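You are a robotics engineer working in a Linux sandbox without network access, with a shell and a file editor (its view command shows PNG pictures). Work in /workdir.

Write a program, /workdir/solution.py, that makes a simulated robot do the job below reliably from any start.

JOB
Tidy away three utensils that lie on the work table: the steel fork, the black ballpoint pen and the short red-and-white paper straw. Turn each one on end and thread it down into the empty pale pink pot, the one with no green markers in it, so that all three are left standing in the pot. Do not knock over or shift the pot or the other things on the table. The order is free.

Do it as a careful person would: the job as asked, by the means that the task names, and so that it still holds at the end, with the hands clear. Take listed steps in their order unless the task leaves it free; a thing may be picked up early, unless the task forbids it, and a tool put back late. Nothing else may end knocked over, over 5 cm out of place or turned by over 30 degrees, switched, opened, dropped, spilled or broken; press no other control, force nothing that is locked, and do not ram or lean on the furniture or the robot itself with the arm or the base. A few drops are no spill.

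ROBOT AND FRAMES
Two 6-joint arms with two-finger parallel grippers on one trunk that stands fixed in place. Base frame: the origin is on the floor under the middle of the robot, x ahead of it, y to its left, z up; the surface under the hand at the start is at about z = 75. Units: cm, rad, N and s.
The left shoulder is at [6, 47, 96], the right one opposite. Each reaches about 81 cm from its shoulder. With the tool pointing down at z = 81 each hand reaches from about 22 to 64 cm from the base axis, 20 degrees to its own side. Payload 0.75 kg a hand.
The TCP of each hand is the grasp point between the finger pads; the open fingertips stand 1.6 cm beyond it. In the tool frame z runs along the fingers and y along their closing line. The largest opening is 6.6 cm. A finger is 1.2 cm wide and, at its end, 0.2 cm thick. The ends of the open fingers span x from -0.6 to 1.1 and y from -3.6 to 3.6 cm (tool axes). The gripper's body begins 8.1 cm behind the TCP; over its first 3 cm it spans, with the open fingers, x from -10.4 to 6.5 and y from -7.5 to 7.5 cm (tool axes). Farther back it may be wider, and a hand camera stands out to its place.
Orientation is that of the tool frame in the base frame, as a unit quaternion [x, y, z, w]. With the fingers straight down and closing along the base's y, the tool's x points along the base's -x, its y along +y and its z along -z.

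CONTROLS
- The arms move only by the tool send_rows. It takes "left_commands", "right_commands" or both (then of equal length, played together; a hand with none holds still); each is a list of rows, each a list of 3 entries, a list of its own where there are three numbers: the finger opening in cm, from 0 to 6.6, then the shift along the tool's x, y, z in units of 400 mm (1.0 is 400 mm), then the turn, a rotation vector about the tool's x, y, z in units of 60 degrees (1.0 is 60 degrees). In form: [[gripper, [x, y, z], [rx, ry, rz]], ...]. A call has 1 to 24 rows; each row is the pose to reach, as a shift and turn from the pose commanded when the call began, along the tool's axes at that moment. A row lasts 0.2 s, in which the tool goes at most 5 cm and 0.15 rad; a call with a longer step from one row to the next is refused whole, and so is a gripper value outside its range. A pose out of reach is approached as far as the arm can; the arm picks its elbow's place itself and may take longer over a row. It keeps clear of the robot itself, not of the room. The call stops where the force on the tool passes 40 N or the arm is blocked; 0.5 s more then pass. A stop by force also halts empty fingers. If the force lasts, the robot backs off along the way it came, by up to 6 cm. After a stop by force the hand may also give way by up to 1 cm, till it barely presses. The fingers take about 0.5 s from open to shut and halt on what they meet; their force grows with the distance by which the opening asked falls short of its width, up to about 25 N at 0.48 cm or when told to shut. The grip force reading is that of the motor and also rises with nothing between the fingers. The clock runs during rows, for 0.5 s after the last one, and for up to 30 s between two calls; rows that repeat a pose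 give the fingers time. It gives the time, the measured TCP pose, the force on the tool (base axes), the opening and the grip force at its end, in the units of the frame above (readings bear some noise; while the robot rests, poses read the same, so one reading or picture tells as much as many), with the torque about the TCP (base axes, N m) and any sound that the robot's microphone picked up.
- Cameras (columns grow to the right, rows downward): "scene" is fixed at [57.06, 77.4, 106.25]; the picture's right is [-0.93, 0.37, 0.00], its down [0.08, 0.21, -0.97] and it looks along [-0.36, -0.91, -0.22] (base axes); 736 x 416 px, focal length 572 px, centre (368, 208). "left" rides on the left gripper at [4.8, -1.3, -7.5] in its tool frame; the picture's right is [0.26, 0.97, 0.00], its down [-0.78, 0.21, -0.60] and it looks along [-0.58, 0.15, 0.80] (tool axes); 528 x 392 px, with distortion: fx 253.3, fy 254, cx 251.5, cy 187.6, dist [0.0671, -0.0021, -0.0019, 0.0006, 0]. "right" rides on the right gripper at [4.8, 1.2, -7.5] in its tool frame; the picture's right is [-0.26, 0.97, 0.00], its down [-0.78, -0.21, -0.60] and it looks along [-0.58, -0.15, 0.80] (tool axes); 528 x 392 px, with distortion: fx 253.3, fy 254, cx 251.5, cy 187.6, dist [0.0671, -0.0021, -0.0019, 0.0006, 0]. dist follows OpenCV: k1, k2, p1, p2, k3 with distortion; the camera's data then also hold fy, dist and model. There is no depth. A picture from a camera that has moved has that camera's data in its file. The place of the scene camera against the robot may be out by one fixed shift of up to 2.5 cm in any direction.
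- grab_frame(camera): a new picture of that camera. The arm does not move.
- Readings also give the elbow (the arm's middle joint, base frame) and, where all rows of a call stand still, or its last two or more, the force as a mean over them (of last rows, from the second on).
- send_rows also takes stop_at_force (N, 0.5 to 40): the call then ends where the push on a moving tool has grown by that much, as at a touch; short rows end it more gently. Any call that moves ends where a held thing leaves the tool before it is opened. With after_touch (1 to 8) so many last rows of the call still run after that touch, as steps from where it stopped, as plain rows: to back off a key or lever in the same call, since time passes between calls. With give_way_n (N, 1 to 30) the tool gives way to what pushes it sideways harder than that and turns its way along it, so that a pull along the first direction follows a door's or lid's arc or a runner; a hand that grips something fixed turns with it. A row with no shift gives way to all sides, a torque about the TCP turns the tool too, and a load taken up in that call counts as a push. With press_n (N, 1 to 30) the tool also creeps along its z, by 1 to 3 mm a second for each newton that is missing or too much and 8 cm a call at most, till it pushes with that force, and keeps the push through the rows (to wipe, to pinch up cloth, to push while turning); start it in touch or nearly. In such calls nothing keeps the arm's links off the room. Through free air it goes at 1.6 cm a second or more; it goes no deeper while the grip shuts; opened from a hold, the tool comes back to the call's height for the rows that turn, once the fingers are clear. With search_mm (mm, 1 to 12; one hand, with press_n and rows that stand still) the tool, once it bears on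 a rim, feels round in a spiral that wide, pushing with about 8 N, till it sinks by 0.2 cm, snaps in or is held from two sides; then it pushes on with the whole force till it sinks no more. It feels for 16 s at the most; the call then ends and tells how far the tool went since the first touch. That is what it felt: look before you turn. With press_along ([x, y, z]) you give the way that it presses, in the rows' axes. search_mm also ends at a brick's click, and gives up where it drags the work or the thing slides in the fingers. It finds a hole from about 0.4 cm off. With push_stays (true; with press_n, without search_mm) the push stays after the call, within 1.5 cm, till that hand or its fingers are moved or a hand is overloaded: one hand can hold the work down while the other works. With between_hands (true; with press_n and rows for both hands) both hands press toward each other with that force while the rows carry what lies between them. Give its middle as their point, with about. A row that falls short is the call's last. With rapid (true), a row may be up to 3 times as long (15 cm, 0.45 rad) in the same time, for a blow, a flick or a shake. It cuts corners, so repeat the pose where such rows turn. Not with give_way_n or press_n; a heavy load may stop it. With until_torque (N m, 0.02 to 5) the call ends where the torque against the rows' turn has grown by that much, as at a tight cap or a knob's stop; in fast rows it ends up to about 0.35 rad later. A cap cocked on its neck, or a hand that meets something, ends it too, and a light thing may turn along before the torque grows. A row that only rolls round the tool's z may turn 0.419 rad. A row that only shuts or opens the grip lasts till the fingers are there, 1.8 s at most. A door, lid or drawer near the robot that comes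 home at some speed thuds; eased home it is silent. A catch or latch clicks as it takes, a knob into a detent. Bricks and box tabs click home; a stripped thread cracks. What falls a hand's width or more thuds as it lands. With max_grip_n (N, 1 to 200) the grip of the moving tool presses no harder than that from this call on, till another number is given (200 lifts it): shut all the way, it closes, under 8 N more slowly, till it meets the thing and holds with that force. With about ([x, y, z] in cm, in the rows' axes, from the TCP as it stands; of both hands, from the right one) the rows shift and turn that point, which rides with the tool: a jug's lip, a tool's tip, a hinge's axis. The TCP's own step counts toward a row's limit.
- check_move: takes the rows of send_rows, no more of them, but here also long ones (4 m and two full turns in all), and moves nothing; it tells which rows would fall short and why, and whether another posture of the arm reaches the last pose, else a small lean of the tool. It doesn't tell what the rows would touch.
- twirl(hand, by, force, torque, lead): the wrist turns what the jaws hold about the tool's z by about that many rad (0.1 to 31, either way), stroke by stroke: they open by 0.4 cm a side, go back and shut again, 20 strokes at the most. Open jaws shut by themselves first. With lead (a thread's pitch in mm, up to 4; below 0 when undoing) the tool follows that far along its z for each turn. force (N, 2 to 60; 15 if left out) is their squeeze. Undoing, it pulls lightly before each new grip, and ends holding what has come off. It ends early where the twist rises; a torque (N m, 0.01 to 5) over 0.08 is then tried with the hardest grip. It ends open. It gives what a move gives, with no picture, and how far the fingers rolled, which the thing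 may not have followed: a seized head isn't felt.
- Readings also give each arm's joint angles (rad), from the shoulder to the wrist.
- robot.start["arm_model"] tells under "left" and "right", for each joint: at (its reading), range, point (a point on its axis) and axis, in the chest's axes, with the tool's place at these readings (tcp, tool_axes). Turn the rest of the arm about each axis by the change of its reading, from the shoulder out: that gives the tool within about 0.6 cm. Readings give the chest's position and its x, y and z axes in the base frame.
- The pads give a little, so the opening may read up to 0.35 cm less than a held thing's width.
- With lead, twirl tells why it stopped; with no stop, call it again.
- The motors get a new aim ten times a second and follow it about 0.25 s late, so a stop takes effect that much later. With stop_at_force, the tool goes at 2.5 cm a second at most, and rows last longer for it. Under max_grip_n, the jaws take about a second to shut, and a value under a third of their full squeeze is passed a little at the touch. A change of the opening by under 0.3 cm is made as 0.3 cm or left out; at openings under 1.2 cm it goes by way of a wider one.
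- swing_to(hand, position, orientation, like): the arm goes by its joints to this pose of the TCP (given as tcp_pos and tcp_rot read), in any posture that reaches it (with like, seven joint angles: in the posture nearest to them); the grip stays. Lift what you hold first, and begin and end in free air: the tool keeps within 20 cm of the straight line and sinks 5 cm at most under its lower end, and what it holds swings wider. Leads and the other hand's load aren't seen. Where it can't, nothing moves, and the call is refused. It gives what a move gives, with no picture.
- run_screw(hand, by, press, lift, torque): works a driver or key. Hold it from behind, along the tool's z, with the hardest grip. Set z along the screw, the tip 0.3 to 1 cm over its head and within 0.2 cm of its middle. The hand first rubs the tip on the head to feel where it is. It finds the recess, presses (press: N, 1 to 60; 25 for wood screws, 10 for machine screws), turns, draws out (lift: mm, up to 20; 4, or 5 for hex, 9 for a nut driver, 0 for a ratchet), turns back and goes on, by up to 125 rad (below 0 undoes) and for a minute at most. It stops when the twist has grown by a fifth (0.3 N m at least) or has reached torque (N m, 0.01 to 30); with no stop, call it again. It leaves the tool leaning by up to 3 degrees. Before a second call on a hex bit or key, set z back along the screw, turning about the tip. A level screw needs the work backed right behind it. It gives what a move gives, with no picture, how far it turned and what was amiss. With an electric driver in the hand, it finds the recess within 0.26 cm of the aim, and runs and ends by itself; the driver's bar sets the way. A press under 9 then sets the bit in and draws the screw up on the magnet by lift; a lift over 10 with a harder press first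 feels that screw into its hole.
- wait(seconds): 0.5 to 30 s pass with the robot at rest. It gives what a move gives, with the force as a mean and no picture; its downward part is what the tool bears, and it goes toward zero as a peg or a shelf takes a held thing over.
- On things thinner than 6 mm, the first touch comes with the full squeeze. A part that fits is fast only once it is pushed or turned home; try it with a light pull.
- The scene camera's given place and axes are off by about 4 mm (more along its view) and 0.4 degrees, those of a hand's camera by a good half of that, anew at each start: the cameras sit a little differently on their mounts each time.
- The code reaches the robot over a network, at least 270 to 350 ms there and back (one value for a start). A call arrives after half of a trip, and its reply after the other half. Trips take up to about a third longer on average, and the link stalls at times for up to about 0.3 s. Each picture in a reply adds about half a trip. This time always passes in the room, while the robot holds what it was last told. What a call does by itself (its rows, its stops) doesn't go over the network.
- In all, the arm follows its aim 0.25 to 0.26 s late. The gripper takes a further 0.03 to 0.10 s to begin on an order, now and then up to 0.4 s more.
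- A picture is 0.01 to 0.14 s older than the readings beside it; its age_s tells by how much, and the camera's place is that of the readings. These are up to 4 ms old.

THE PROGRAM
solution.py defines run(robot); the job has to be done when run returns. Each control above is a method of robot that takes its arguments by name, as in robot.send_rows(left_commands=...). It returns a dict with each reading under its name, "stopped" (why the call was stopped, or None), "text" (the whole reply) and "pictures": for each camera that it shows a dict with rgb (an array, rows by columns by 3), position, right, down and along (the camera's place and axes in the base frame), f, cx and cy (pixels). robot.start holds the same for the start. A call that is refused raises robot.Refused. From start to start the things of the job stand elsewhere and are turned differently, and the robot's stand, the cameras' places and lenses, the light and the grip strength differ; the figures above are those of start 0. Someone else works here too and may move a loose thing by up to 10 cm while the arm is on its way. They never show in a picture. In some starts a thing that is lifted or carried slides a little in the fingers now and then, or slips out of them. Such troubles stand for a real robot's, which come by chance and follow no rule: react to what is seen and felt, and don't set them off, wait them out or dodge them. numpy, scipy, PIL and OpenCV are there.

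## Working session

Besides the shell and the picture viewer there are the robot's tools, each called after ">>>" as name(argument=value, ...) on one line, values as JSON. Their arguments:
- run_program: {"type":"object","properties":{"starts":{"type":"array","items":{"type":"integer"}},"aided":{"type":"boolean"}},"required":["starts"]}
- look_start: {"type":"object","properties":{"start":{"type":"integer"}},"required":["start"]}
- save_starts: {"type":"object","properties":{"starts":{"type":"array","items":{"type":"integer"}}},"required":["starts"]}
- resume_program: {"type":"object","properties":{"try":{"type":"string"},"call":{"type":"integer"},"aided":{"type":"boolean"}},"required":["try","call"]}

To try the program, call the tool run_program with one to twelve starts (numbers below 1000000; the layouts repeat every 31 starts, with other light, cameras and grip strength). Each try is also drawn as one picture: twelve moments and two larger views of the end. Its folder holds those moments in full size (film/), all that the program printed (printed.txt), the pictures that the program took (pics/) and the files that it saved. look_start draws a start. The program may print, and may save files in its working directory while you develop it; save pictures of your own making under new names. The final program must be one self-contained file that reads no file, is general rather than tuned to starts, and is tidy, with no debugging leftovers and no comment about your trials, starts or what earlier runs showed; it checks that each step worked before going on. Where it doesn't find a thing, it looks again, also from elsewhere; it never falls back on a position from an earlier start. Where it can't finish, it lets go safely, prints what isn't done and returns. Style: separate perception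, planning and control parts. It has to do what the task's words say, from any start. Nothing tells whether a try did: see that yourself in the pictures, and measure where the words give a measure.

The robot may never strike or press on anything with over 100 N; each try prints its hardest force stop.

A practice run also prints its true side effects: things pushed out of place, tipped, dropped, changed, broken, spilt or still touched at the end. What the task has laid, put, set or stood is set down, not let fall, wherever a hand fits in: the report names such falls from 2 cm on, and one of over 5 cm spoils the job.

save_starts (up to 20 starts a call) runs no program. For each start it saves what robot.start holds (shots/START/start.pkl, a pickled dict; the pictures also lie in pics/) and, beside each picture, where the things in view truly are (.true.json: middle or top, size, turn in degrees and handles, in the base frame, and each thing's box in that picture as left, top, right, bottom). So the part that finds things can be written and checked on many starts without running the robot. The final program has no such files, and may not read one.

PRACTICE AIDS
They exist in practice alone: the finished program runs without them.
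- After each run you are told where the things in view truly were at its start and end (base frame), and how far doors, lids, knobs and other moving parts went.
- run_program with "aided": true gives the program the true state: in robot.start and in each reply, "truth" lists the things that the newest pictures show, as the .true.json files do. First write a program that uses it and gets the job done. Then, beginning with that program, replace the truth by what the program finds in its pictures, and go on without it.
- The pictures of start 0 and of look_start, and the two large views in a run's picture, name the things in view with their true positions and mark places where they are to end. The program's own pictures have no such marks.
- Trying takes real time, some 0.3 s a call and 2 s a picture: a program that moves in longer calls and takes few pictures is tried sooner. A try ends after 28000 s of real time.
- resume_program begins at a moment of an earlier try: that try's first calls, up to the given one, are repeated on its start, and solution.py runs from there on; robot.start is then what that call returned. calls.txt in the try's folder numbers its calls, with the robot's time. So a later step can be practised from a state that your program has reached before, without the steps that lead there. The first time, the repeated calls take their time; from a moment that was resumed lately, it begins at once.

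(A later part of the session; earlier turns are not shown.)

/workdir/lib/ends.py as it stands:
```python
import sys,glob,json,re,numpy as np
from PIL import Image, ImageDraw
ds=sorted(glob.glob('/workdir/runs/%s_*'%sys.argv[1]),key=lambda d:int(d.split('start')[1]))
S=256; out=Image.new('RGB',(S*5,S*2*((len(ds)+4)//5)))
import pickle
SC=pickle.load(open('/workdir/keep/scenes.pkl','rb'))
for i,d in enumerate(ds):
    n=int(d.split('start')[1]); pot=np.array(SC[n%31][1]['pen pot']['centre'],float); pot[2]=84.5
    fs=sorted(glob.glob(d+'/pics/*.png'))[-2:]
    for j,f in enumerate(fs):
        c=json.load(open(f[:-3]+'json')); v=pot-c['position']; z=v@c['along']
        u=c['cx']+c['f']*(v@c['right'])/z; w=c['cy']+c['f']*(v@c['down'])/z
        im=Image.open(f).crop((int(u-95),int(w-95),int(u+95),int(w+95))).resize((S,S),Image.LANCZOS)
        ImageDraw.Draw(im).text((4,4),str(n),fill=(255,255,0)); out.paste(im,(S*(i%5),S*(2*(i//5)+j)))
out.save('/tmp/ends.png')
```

View /tmp/ends.png

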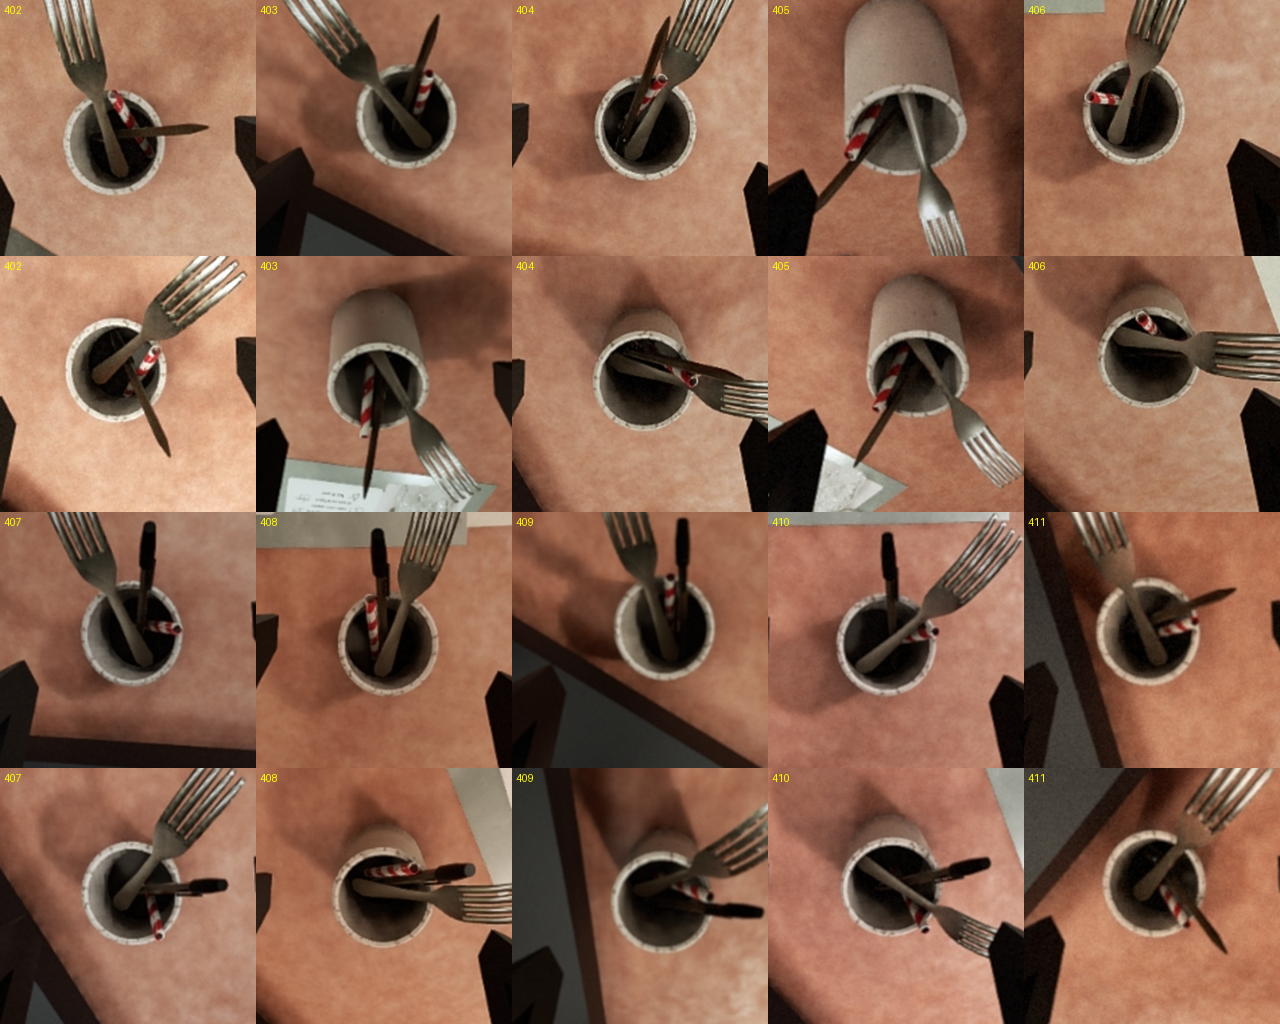

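>>> run_program(starts=[412,413,414,415,416,417,418,419,420,421,422])

```text
start 412: the program ran to its end; ended at 282 s after 130 calls; force stops 0; side effects: none; picture: runs/047_start412/film.png
truly, at the start (base frame, cm): fork middle [45.1, -8.5, 75.8], turned 0.0 degrees; pot top [28.7, 3.3, 75.7], turned 96.0 degrees; ballpoint pen middle [38.1, 20.0, 75.4], turned -154.0 degrees; paper straw middle [62.3, 12.1, 75.6], turned -46.0 degrees; used glove middle [54.1, 24.8, 76.4]; pen pot middle [28.7, 3.3, 79.4], turned 96.0 degrees; scent menu middle [57.0, 24.7, 75.1], turned -88.0 degrees; metal sheet middle [58.3, 17.4, 75.0], turned -89.0 degrees; instruction card middle [58.5, 11.3, 75.2], turned -90.0 degrees; scent menu middle [59.0, 12.0, 75.1], turned -91.0 degrees; record card middle [54.8, -3.6, 75.1], turned -88.0 degrees; ink pad middle [51.0, 52.5, 75.8], turned -90.0 degrees; mixing glass middle [74.1, 24.6, 83.2], turned -90.0 degrees; scent strip middle [68.2, 9.1, 75.2], turned 95.0 degrees; jigger middle [67.3, -5.2, 79.3], turned -90.0 degrees; spray button middle [67.5, -29.4, 85.4], slid to -0.0 (shut 0.0, open 0.4)
truly, at the end (base frame, cm): fork middle [31.3, 3.4, 83.0], turned -167.0 degrees; pot top [28.7, 3.3, 75.7], turned 96.0 degrees; ballpoint pen middle [29.9, 4.8, 82.4], turned 19.0 degrees; paper straw middle [29.3, 3.9, 80.3], turned -169.0 degrees; rubber stamp middle [44.5, 63.5, 78.9], turned -90.0 degrees; ink pad middle [51.0, 52.5, 75.8], turned -90.0 degrees
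truly, parts that move: spray button slides from 0 (shut) to 4 (open) mm: -0 at the start, -0 to -0 on the way, -0 at the end; dial turns from 0 (shut) to 355 (open) degrees: 0 at the start, 0 to 0 on the way, 0 at the end
All three stand in the pot.

start 413: the program ran to its end; ended at 480 s after 232 calls; force stops 0; side effects: none; picture: runs/047_start413/film.png
truly, at the start (base frame, cm): fork middle [25.9, -37.9, 75.8], turned -45.0 degrees; pot top [22.8, -23.3, 75.7], turned -6.0 degrees; ballpoint pen middle [39.2, 5.1, 75.4], turned 17.0 degrees; paper straw middle [50.9, -35.2, 75.6], turned -107.0 degrees; jigger middle [43.9, -51.3, 79.3], turned -135.0 degrees; record card middle [36.2, -41.3, 75.1], turned -133.0 degrees; crumpled tissue middle [48.6, -56.1, 76.3]; wipe sachet middle [40.7, -59.5, 75.1], turned 127.0 degrees; instruction card middle [49.3, -33.3, 75.2], turned -135.0 degrees; spray head middle [26.9, -68.5, 80.1], turned -95.0 degrees; scent menu middle [50.2, -33.3, 75.1], turned -136.0 degrees; scent strip middle [54.7, -41.8, 75.2], turned 50.0 degrees; pen pot middle [22.8, -23.3, 79.4], turned -6.0 degrees; scent strip middle [57.2, -45.6, 75.0], turned 53.0 degrees; spray bottle middle [26.9, -68.5, 79.0], turned -95.0 degrees; wick middle [63.0, -45.9, 81.8], turned -135.0 degrees
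truly, at the end (base frame, cm): fork middle [24.4, -25.5, 83.1], turned 144.0 degrees; pot top [22.8, -23.3, 75.7], turned -6.0 degrees; ballpoint pen middle [24.6, -22.8, 82.3], turned -139.0 degrees; spray button middle [26.9, -68.5, 85.4], slid to -0.0 (shut 0.0, open 0.4); spray head middle [26.9, -68.5, 80.1], turned -95.0 degrees; jigger middle [43.9, -51.3, 79.3], turned -135.0 degrees; spray bottle middle [26.9, -68.5, 79.0], turned -95.0 degrees; record card middle [36.2, -41.3, 75.1], turned -133.0 degrees; wipe sachet middle [40.7, -59.5, 75.1], turned 127.0 degrees; crumpled tissue middle [48.6, -56.1, 76.3]; pen pot middle [22.8, -23.3, 79.4], turned -6.0 degrees; scent strip middle [47.4, -66.2, 77.0], turned 158.0 degrees; scent strip middle [46.8, -69.3, 78.1], turned -166.0 degrees; dish with the vanilla bean strip middle [50.0, -66.0, 76.5], turned -135.0 degrees; instruction card middle [49.6, -33.4, 75.2], turned -135.0 degrees; scent strip middle [54.9, -41.8, 75.2], turned 49.0 degrees
truly, parts that move: spray button slides from 0 (shut) to 4 (open) mm: -0 at the start, -0 to -0 on the way, -0 at the end; dial turns from 0 (shut) to 355 (open) degrees: 0 at the start, 0 to 0 on the way, 0 at the end
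fork: it seems to have been moved
All three stand in the pot.

start 414: the program ran to its end; ended at 266 s after 120 calls; force stops 0; side effects: none; picture: runs/047_start414/film.png
truly, at the start (base frame, cm): fork middle [50.1, -3.5, 75.8], turned 0.0 degrees; pot top [34.4, 9.5, 75.7], turned 172.0 degrees; ballpoint pen middle [38.5, 26.3, 75.4], turned 160.0 degrees; paper straw middle [58.8, 17.7, 75.6], turned -84.0 degrees; pen pot middle [34.4, 9.5, 79.4], turned 172.0 degrees; used glove middle [59.1, 29.8, 76.4]; scent menu middle [62.0, 29.7, 75.1], turned -88.0 degrees; metal sheet middle [63.3, 22.4, 75.0], turned -89.0 degrees; instruction card middle [63.5, 16.3, 75.2], turned -90.0 degrees; scent menu middle [64.0, 17.0, 75.1], turned -91.0 degrees; record card middle [59.8, 1.4, 75.1], turned -88.0 degrees
truly, at the end (base frame, cm): fork middle [35.5, 11.9, 83.0], turned -131.0 degrees; pot top [34.4, 9.5, 75.7], turned 172.0 degrees; ballpoint pen middle [36.2, 10.5, 82.5], turned -7.0 degrees; paper straw middle [35.3, 9.6, 80.3], turned 169.0 degrees; ink pad middle [56.0, 57.5, 75.8], turned -90.0 degrees
truly, parts that move: spray button slides from 0 (shut) to 4 (open) mm: -0 at the start, -0 to -0 on the way, -0 at the end; dial turns from 0 (shut) to 355 (open) degrees: 0 at the start, 0 to 0 on the way, 0 at the end
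All three stand in the pot.

start 415: the program ran to its end; ended at 345 s after 170 calls; force stops 0; side effects: none; picture: runs/047_start415/film.png
truly, at the start (base frame, cm): fork middle [45.1, -13.5, 75.8], turned 0.0 degrees; pot top [32.2, 5.8, 75.7], turned -48.0 degrees; ballpoint pen middle [36.1, 24.3, 75.4], turned 72.0 degrees; paper straw middle [59.5, 6.4, 75.6], turned -35.0 degrees; pen pot middle [32.2, 5.8, 79.4], turned -48.0 degrees; used glove middle [54.1, 19.8, 76.4]; record card middle [54.8, -8.6, 75.1], turned -88.0 degrees; scent menu middle [57.0, 19.7, 75.1], turned -88.0 degrees; instruction card middle [58.5, 6.3, 75.2], turned -90.0 degrees; metal sheet middle [58.3, 12.4, 75.0], turned -89.0 degrees; scent menu middle [59.0, 7.0, 75.1], turned -91.0 degrees; ink pad middle [51.0, 47.5, 75.8], turned -90.0 degrees; jigger middle [67.3, -10.3, 79.3], turned -90.0 degrees; scent strip middle [68.2, 4.1, 75.2], turned 95.0 degrees; rubber stamp middle [44.5, 58.5, 78.9], turned -90.0 degrees; mixing glass middle [74.1, 19.6, 83.2], turned -90.0 degrees
truly, at the end (base frame, cm): fork middle [34.4, 7.2, 83.1], turned -128.0 degrees; pot top [32.2, 5.8, 75.7], turned -48.0 degrees; ballpoint pen middle [32.7, 7.4, 82.3], turned 55.0 degrees; paper straw middle [31.5, 7.2, 80.6], turned -84.0 degrees
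truly, parts that move: dial turns from 0 (shut) to 355 (open) degrees: 0 at the start, 0 to 0 on the way, 0 at the end; spray button slides from 0 (shut) to 4 (open) mm: -0 at the start, -0 to -0 on the way, -0 at the end
fork: the right arm was stopped: stopped in row 7 (right hand): the held thing left the tool; the commanded pose is now the measured one
fork: the right arm was stopped: stopped in row 6 (right hand): the held thing left the tool; the commanded pose is now the measured one
All three stand in the pot.

start 416: the program ran to its end; ended at 279 s after 130 calls; force stops 0; side effects: none; picture: runs/047_start416/film.png
truly, at the start (base frame, cm): fork middle [45.1, -3.5, 75.8], turned 0.0 degrees; pot top [27.7, 6.7, 75.7], turned 100.0 degrees; ballpoint pen middle [39.0, 36.0, 75.4], turned -69.0 degrees; paper straw middle [56.3, 15.0, 75.6], turned -176.0 degrees; pen pot middle [27.7, 6.7, 79.4], turned 100.0 degrees; used glove middle [54.1, 29.8, 76.4]; record card middle [54.8, 1.4, 75.1], turned -88.0 degrees; scent menu middle [57.0, 29.7, 75.1], turned -88.0 degrees; ink pad middle [51.0, 57.5, 75.8], turned -90.0 degrees; metal sheet middle [58.3, 22.4, 75.0], turned -89.0 degrees; instruction card middle [58.5, 16.3, 75.2], turned -90.0 degrees; jigger middle [67.3, -0.2, 79.3], turned -90.0 degrees; rubber stamp middle [44.5, 68.5, 78.9], turned -90.0 degrees; scent menu middle [59.0, 17.0, 75.1], turned -91.0 degrees; spray button middle [67.5, -24.4, 85.4], slid to -0.0 (shut 0.0, open 0.4); spray head middle [67.5, -24.4, 80.1], turned -50.0 degrees
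truly, at the end (base frame, cm): fork middle [30.3, 7.0, 83.0], turned 172.0 degrees; pot top [27.7, 6.7, 75.7], turned 100.0 degrees; ballpoint pen middle [29.2, 5.7, 82.3], turned -12.0 degrees; paper straw middle [28.2, 4.8, 80.7], turned -89.0 degrees; ink pad middle [51.0, 57.5, 75.8], turned -90.0 degrees; metal sheet middle [57.9, -58.8, 75.1], turned -93.0 degrees
truly, parts that move: spray button slides from 0 (shut) to 4 (open) mm: -0 at the start, -0 to -0 on the way, -0 at the end; dial turns from 0 (shut) to 355 (open) degrees: 0 at the start, 0 to 0 on the way, 0 at the end
All three stand in the pot.

start 417: the program ran to its end; ended at 310 s after 153 calls; force stops 0; side effects: none; picture: runs/047_start417/film.png
truly, at the start (base frame, cm): fork middle [50.1, -3.5, 75.8], turned 0.0 degrees; pot top [27.3, 12.4, 75.7], turned -4.0 degrees; ballpoint pen middle [39.2, 30.3, 75.4], turned 55.0 degrees; paper straw middle [64.6, 17.4, 75.6], turned 125.0 degrees; used glove middle [59.1, 29.8, 76.4]; pen pot middle [27.3, 12.4, 79.4], turned -4.0 degrees; scent menu middle [62.0, 29.7, 75.1], turned -88.0 degrees; ink pad middle [56.0, 57.5, 75.8], turned -90.0 degrees; metal sheet middle [62.9, -58.8, 75.1], turned -93.0 degrees; metal sheet middle [63.3, 22.4, 75.0], turned -89.0 degrees; rubber stamp middle [49.5, 68.5, 78.9], turned -90.0 degrees; instruction card middle [63.5, 16.3, 75.2], turned -90.0 degrees; scent menu middle [64.0, 17.0, 75.1], turned -91.0 degrees; candle jar middle [68.9, -50.1, 79.8], turned -20.0 degrees
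truly, at the end (base frame, cm): fork middle [29.9, 12.3, 82.9], turned -175.0 degrees; pot top [27.3, 12.4, 75.7], turned -4.0 degrees; ballpoint pen middle [28.6, 14.3, 83.0], turned -155.0 degrees; paper straw middle [29.6, 10.7, 80.8], turned 6.0 degrees; ink pad middle [56.0, 57.5, 75.8], turned -90.0 degrees
truly, parts that move: dial turns from 0 (shut) to 355 (open) degrees: 0 at the start, 0 to 0 on the way, 0 at the end; spray button slides from 0 (shut) to 4 (open) mm: -0 at the start, -0 to -0 on the way, -0 at the end
fork: the right arm was stopped: stopped in row 4 (right hand): the held thing left the tool; the commanded pose is now the measured one
All three stand in the pot.

start 418: the program ran to its end; ended at 261 s after 121 calls; force stops 0; side effects: none; picture: runs/047_start418/film.png
truly, at the start (base frame, cm): fork middle [45.1, -3.5, 75.8], turned 0.0 degrees; pot top [34.4, 18.9, 75.7], turned 14.0 degrees; ballpoint pen middle [35.3, 33.9, 75.4], turned -128.0 degrees; paper straw middle [58.9, 17.6, 75.6], turned -137.0 degrees; pen pot middle [34.4, 18.9, 79.4], turned 14.0 degrees; used glove middle [54.1, 29.8, 76.4]; scent menu middle [57.0, 29.7, 75.1], turned -88.0 degrees; ink pad middle [51.0, 57.5, 75.8], turned -90.0 degrees; metal sheet middle [58.3, 22.4, 75.0], turned -89.0 degrees; record card middle [54.8, 1.4, 75.1], turned -88.0 degrees; instruction card middle [58.5, 16.3, 75.2], turned -90.0 degrees; scent menu middle [59.0, 17.0, 75.1], turned -91.0 degrees; rubber stamp middle [44.5, 68.5, 78.9], turned -90.0 degrees
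truly, at the end (base frame, cm): fork middle [37.0, 19.3, 83.3], turned 160.0 degrees; pot top [34.4, 18.9, 75.7], turned 14.0 degrees; ballpoint pen middle [36.0, 18.4, 82.2], turned 165.0 degrees; paper straw middle [35.2, 17.2, 80.5], turned -4.0 degrees; rubber stamp middle [44.5, 68.5, 78.9], turned -90.0 degrees; ink pad middle [51.0, 57.5, 75.8], turned -90.0 degrees; pen pot middle [34.4, 18.9, 79.4], turned 14.0 degrees; dial middle [47.0, 77.5, 79.8], turned to 0.0 degrees (shut 0.0, open 355.0); metal sheet middle [57.9, -58.8, 75.1], turned -93.0 degrees; kitchen timer middle [47.0, 77.5, 76.7], turned -90.0 degrees; used glove middle [54.2, 29.8, 76.4]
truly, parts that move: dial turns from 0 (shut) to 355 (open) degrees: 0 at the start, 0 to 0 on the way, 0 at the end; spray button slides from 0 (shut) to 4 (open) mm: -0 at the start, -0 to -0 on the way, -0 at the end
All three stand in the pot.

start 419: the program ran to its end; ended at 339 s after 167 calls; force stops 0; side effects: none; picture: runs/047_start419/film.png
truly, at the start (base frame, cm): fork middle [50.1, -8.5, 75.8], turned 0.0 degrees; pot top [42.5, 2.7, 75.7], turned -27.0 degrees; ballpoint pen middle [34.3, 32.1, 75.4], turned -65.0 degrees; paper straw middle [65.0, 11.4, 75.6], turned -22.0 degrees; pen pot middle [42.5, 2.7, 79.4], turned -27.0 degrees; used glove middle [59.1, 24.8, 76.4]; scent menu middle [62.0, 24.7, 75.1], turned -88.0 degrees; record card middle [59.8, -3.6, 75.1], turned -88.0 degrees; metal sheet middle [63.3, 17.4, 75.0], turned -89.0 degrees; ink pad middle [56.0, 52.5, 75.8], turned -90.0 degrees; instruction card middle [63.5, 11.3, 75.2], turned -90.0 degrees; scent menu middle [64.0, 12.0, 75.1], turned -91.0 degrees; jigger middle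 [72.3, -5.2, 79.3], turned -90.0 degrees; rubber stamp middle [49.5, 63.5, 78.9], turned -90.0 degrees; mixing glass middle [79.1, 24.6, 83.2], turned -90.0 degrees; spray button middle [72.5, -29.4, 85.4], slid to -0.0 (shut 0.0, open 0.4)
truly, at the end (base frame, cm): fork middle [44.3, 1.9, 83.4], turned 156.0 degrees; pot top [42.5, 2.7, 75.7], turned -28.0 degrees; ballpoint pen middle [44.2, 2.1, 82.3], turned 8.0 degrees; paper straw middle [43.8, 2.9, 80.5], turned -170.0 degrees; rubber stamp middle [49.5, 63.5, 78.9], turned -90.0 degrees; ink pad middle [56.0, 52.5, 75.8], turned -90.0 degrees; dial middle [52.0, 72.5, 79.8], turned to 0.0 degrees (shut 0.0, open 355.0); kitchen timer middle [52.0, 72.5, 76.7], turned -90.0 degrees
truly, parts that move: spray button slides from 0 (shut) to 4 (open) mm: -0 at the start, -0 to -0 on the way, -0 at the end; dial turns from 0 (shut) to 355 (open) degrees: 0 at the start, 0 to 0 on the way, 0 at the end
All three stand in the pot.

start 420: the program ran to its end; ended at 339 s after 162 calls; force stops 0; side effects: none; picture: runs/047_start420/film.png
truly, at the start (base frame, cm): fork middle [25.9, -37.9, 75.8], turned -45.0 degrees; pot top [35.5, -20.9, 75.7], turned -166.0 degrees; ballpoint pen middle [33.9, -3.5, 75.4], turned -107.0 degrees; paper straw middle [44.4, -33.8, 75.6], turned -32.0 degrees; jigger middle [43.9, -51.3, 79.3], turned -135.0 degrees; spray button middle [27.0, -68.5, 85.4], slid to -0.0 (shut 0.0, open 0.4); record card middle [36.2, -41.3, 75.1], turned -133.0 degrees; pen pot middle [35.5, -20.9, 79.4], turned -166.0 degrees; spray head middle [27.0, -68.5, 80.1], turned -95.0 degrees; wipe sachet middle [40.7, -59.5, 75.1], turned 127.0 degrees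; crumpled tissue middle [48.6, -56.0, 76.3]; spray bottle middle [27.0, -68.5, 79.0], turned -95.0 degrees; scent strip middle [47.4, -66.2, 77.0], turned 158.0 degrees; scent strip middle [54.7, -41.8, 75.2], turned 50.0 degrees; instruction card middle [49.3, -33.3, 75.2], turned -135.0 degrees; scent menu middle [50.2, -33.2, 75.1], turned -136.0 degrees
truly, at the end (base frame, cm): fork middle [38.2, -21.2, 83.0], turned 165.0 degrees; pot top [35.5, -20.9, 75.7], turned -166.0 degrees; ballpoint pen middle [36.7, -22.4, 82.4], turned -19.0 degrees; paper straw middle [36.2, -21.6, 80.4], turned -13.0 degrees; spray button middle [27.0, -68.5, 85.4], slid to -0.0 (shut 0.0, open 0.4); spray head middle [27.0, -68.5, 80.1], turned -95.0 degrees; jigger middle [43.9, -51.3, 79.3], turned -135.0 degrees; record card middle [36.0, -41.6, 75.0], turned -133.0 degrees; spray bottle middle [27.0, -68.5, 79.0], turned -95.0 degrees; wipe sachet middle [40.7, -59.5, 75.1], turned 127.0 degrees; crumpled tissue middle [48.6, -56.0, 76.3]; scent strip middle [47.4, -66.2, 77.0], turned 158.0 degrees; scent strip middle [46.8, -69.3, 78.1], turned -166.0 degrees; pen pot middle [35.5, -20.9, 79.4], turned -166.0 degrees; dish with the vanilla bean strip middle [50.0, -66.0, 76.5], turned -135.0 degrees; scent strip middle [54.9, -41.4, 75.2], turned 50.0 degrees
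truly, parts that move: spray button slides from 0 (shut) to 4 (open) mm: -0 at the start, -0 to -0 on the way, -0 at the end
All three stand in the pot.

start 421: the program ran to its end; ended at 358 s after 177 calls; force stops 1, the hardest at 40 N; side effects: none; picture: runs/047_start421/film.png
truly, at the start (base frame, cm): fork middle [45.1, -13.5, 75.8], turned 0.0 degrees; pot top [30.6, 11.5, 75.7], turned 89.0 degrees; ballpoint pen middle [37.6, 16.5, 75.4], turned -89.0 degrees; paper straw middle [59.2, 4.2, 75.6], turned -45.0 degrees; used glove middle [54.1, 19.8, 76.4]; scent menu middle [57.0, 19.7, 75.1], turned -88.0 degrees; ink pad middle [51.0, 47.5, 75.8], turned -90.0 degrees; pen pot middle [30.6, 11.5, 79.4], turned 89.0 degrees; metal sheet middle [58.3, 12.4, 75.0], turned -89.0 degrees; scent menu middle [59.0, 7.0, 75.1], turned -91.0 degrees; instruction card middle [58.5, 6.3, 75.2], turned -90.0 degrees; mixing glass middle [74.1, 19.6, 83.2], turned -90.0 degrees; rubber stamp middle [44.5, 58.5, 78.9], turned -90.0 degrees; putty lump middle [73.5, 39.4, 75.8], turned -34.0 degrees; putty lump middle [74.5, 37.2, 75.9], turned 16.0 degrees; portion cup middle [74.3, 38.5, 76.3], turned -90.0 degrees
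truly, at the end (base frame, cm): fork middle [31.2, 14.0, 83.0], turned -116.0 degrees; pot top [30.6, 11.5, 75.7], turned 89.0 degrees; ballpoint pen middle [32.4, 12.4, 82.4], turned 171.0 degrees; paper straw middle [32.1, 11.0, 80.6], turned -179.0 degrees; rubber stamp middle [44.5, 58.5, 78.9], turned -90.0 degrees; ink pad middle [51.0, 47.5, 75.8], turned -90.0 degrees
truly, parts that move: dial turns from 0 (shut) to 355 (open) degrees: 0 at the start, 0 to 0 on the way, 0 at the end; spray button slides from 0 (shut) to 4 (open) mm: -0 at the start, -0 to -0 on the way, -0 at the end; kitchen scale tare button slides from 0 (shut) to 2 (open) mm: -0 at the start, -0 to -0 on the way, -0 at the end
fork: the right arm was stopped: stopped in row 4 (right hand): the force on the tool passed its limit at 40 N (the readings are from after the stop); the commanded pose is now the measured one
All three stand in the pot.

start 422: the program ran to its end; ended at 282 s after 130 calls; force stops 0; side effects: none; picture: runs/047_start422/film.png
truly, at the start (base frame, cm): fork middle [45.1, -8.5, 75.8], turned 0.0 degrees; pot top [26.1, 7.6, 75.7], turned 51.0 degrees; ballpoint pen middle [27.6, 26.3, 75.4], turned 144.0 degrees; paper straw middle [58.7, 12.1, 75.6], turned 177.0 degrees; pen pot middle [26.1, 7.6, 79.4], turned 51.0 degrees; used glove middle [54.1, 24.8, 76.4]; record card middle [54.8, -3.6, 75.1], turned -88.0 degrees; scent menu middle [57.0, 24.7, 75.1], turned -88.0 degrees; metal sheet middle [58.3, 17.4, 75.0], turned -89.0 degrees; instruction card middle [58.5, 11.3, 75.2], turned -90.0 degrees; scent menu middle [59.0, 12.0, 75.1], turned -91.0 degrees; jigger middle [67.3, -5.3, 79.3], turned -90.0 degrees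; mixing glass middle [74.1, 24.6, 83.2], turned -90.0 degrees; ink pad middle [51.0, 52.5, 75.8], turned -90.0 degrees; scent strip middle [68.2, 9.1, 75.2], turned 95.0 degrees; spray button middle [67.5, -29.4, 85.4], slid to -0.0 (shut 0.0, open 0.4)
truly, at the end (base frame, cm): fork middle [27.2, 9.9, 83.0], turned -131.0 degrees; pot top [26.1, 7.6, 75.7], turned 51.0 degrees; ballpoint pen middle [28.0, 8.0, 82.4], turned 163.0 degrees; paper straw middle [27.3, 7.0, 80.5], turned -9.0 degrees; rubber stamp middle [44.5, 63.5, 78.9], turned -90.0 degrees; ink pad middle [51.0, 52.5, 75.8], turned -90.0 degrees
truly, parts that move: spray button slides from 0 (shut) to 4 (open) mm: -0 at the start, -0 to -0 on the way, -0 at the end; dial turns from 0 (shut) to 355 (open) degrees: 0 at the start, 0 to 0 on the way, 0 at the end
All three stand in the pot.
```

```bash
cd /workdir && python lib/ends.py 047; cat runs/047_start413/printed.txt; ls runs/047_start413 runs/047_start413/film; ls runs/047_start413/pics | tail -12; tail -15 runs/047_start413/calls.txt | cut -c1-200
```

```text
fork: it seems to have been moved
All three stand in the pot.
runs/047_start413:
calls.txt
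film
film.png
pics
printed.txt
solution.py

runs/047_start413/film:
00_0s.png
01_27s.png
02_47s.png
03_83s.png
04_109s.png
05_139s.png
06_170s.png
07_214s.png
08_273s.png
09_339s.png
10_397s.png
11_480s.png
215_right.json
215_right.png
242_right.json
242_right.png
245_right.json
245_right.png
261_right.json
261_right.png
268_right.json
268_right.png
270_right.json
270_right.png
218 441.9 s send_rows
219 443.9 s send_rows
220 449.8 s send_rows
221 451.5 s send_rows
222 451.8 s grab_frame
223 455.8 s send_rows
224 458.9 s send_rows
225 461.8 s send_rows
226 464.2 s send_rows
227 465.9 s send_rows
228 466.2 s grab_frame
229 469.6 s send_rows
230 470.0 s grab_frame
231 477.2 s send_rows
232 479.4 s send_rows
```

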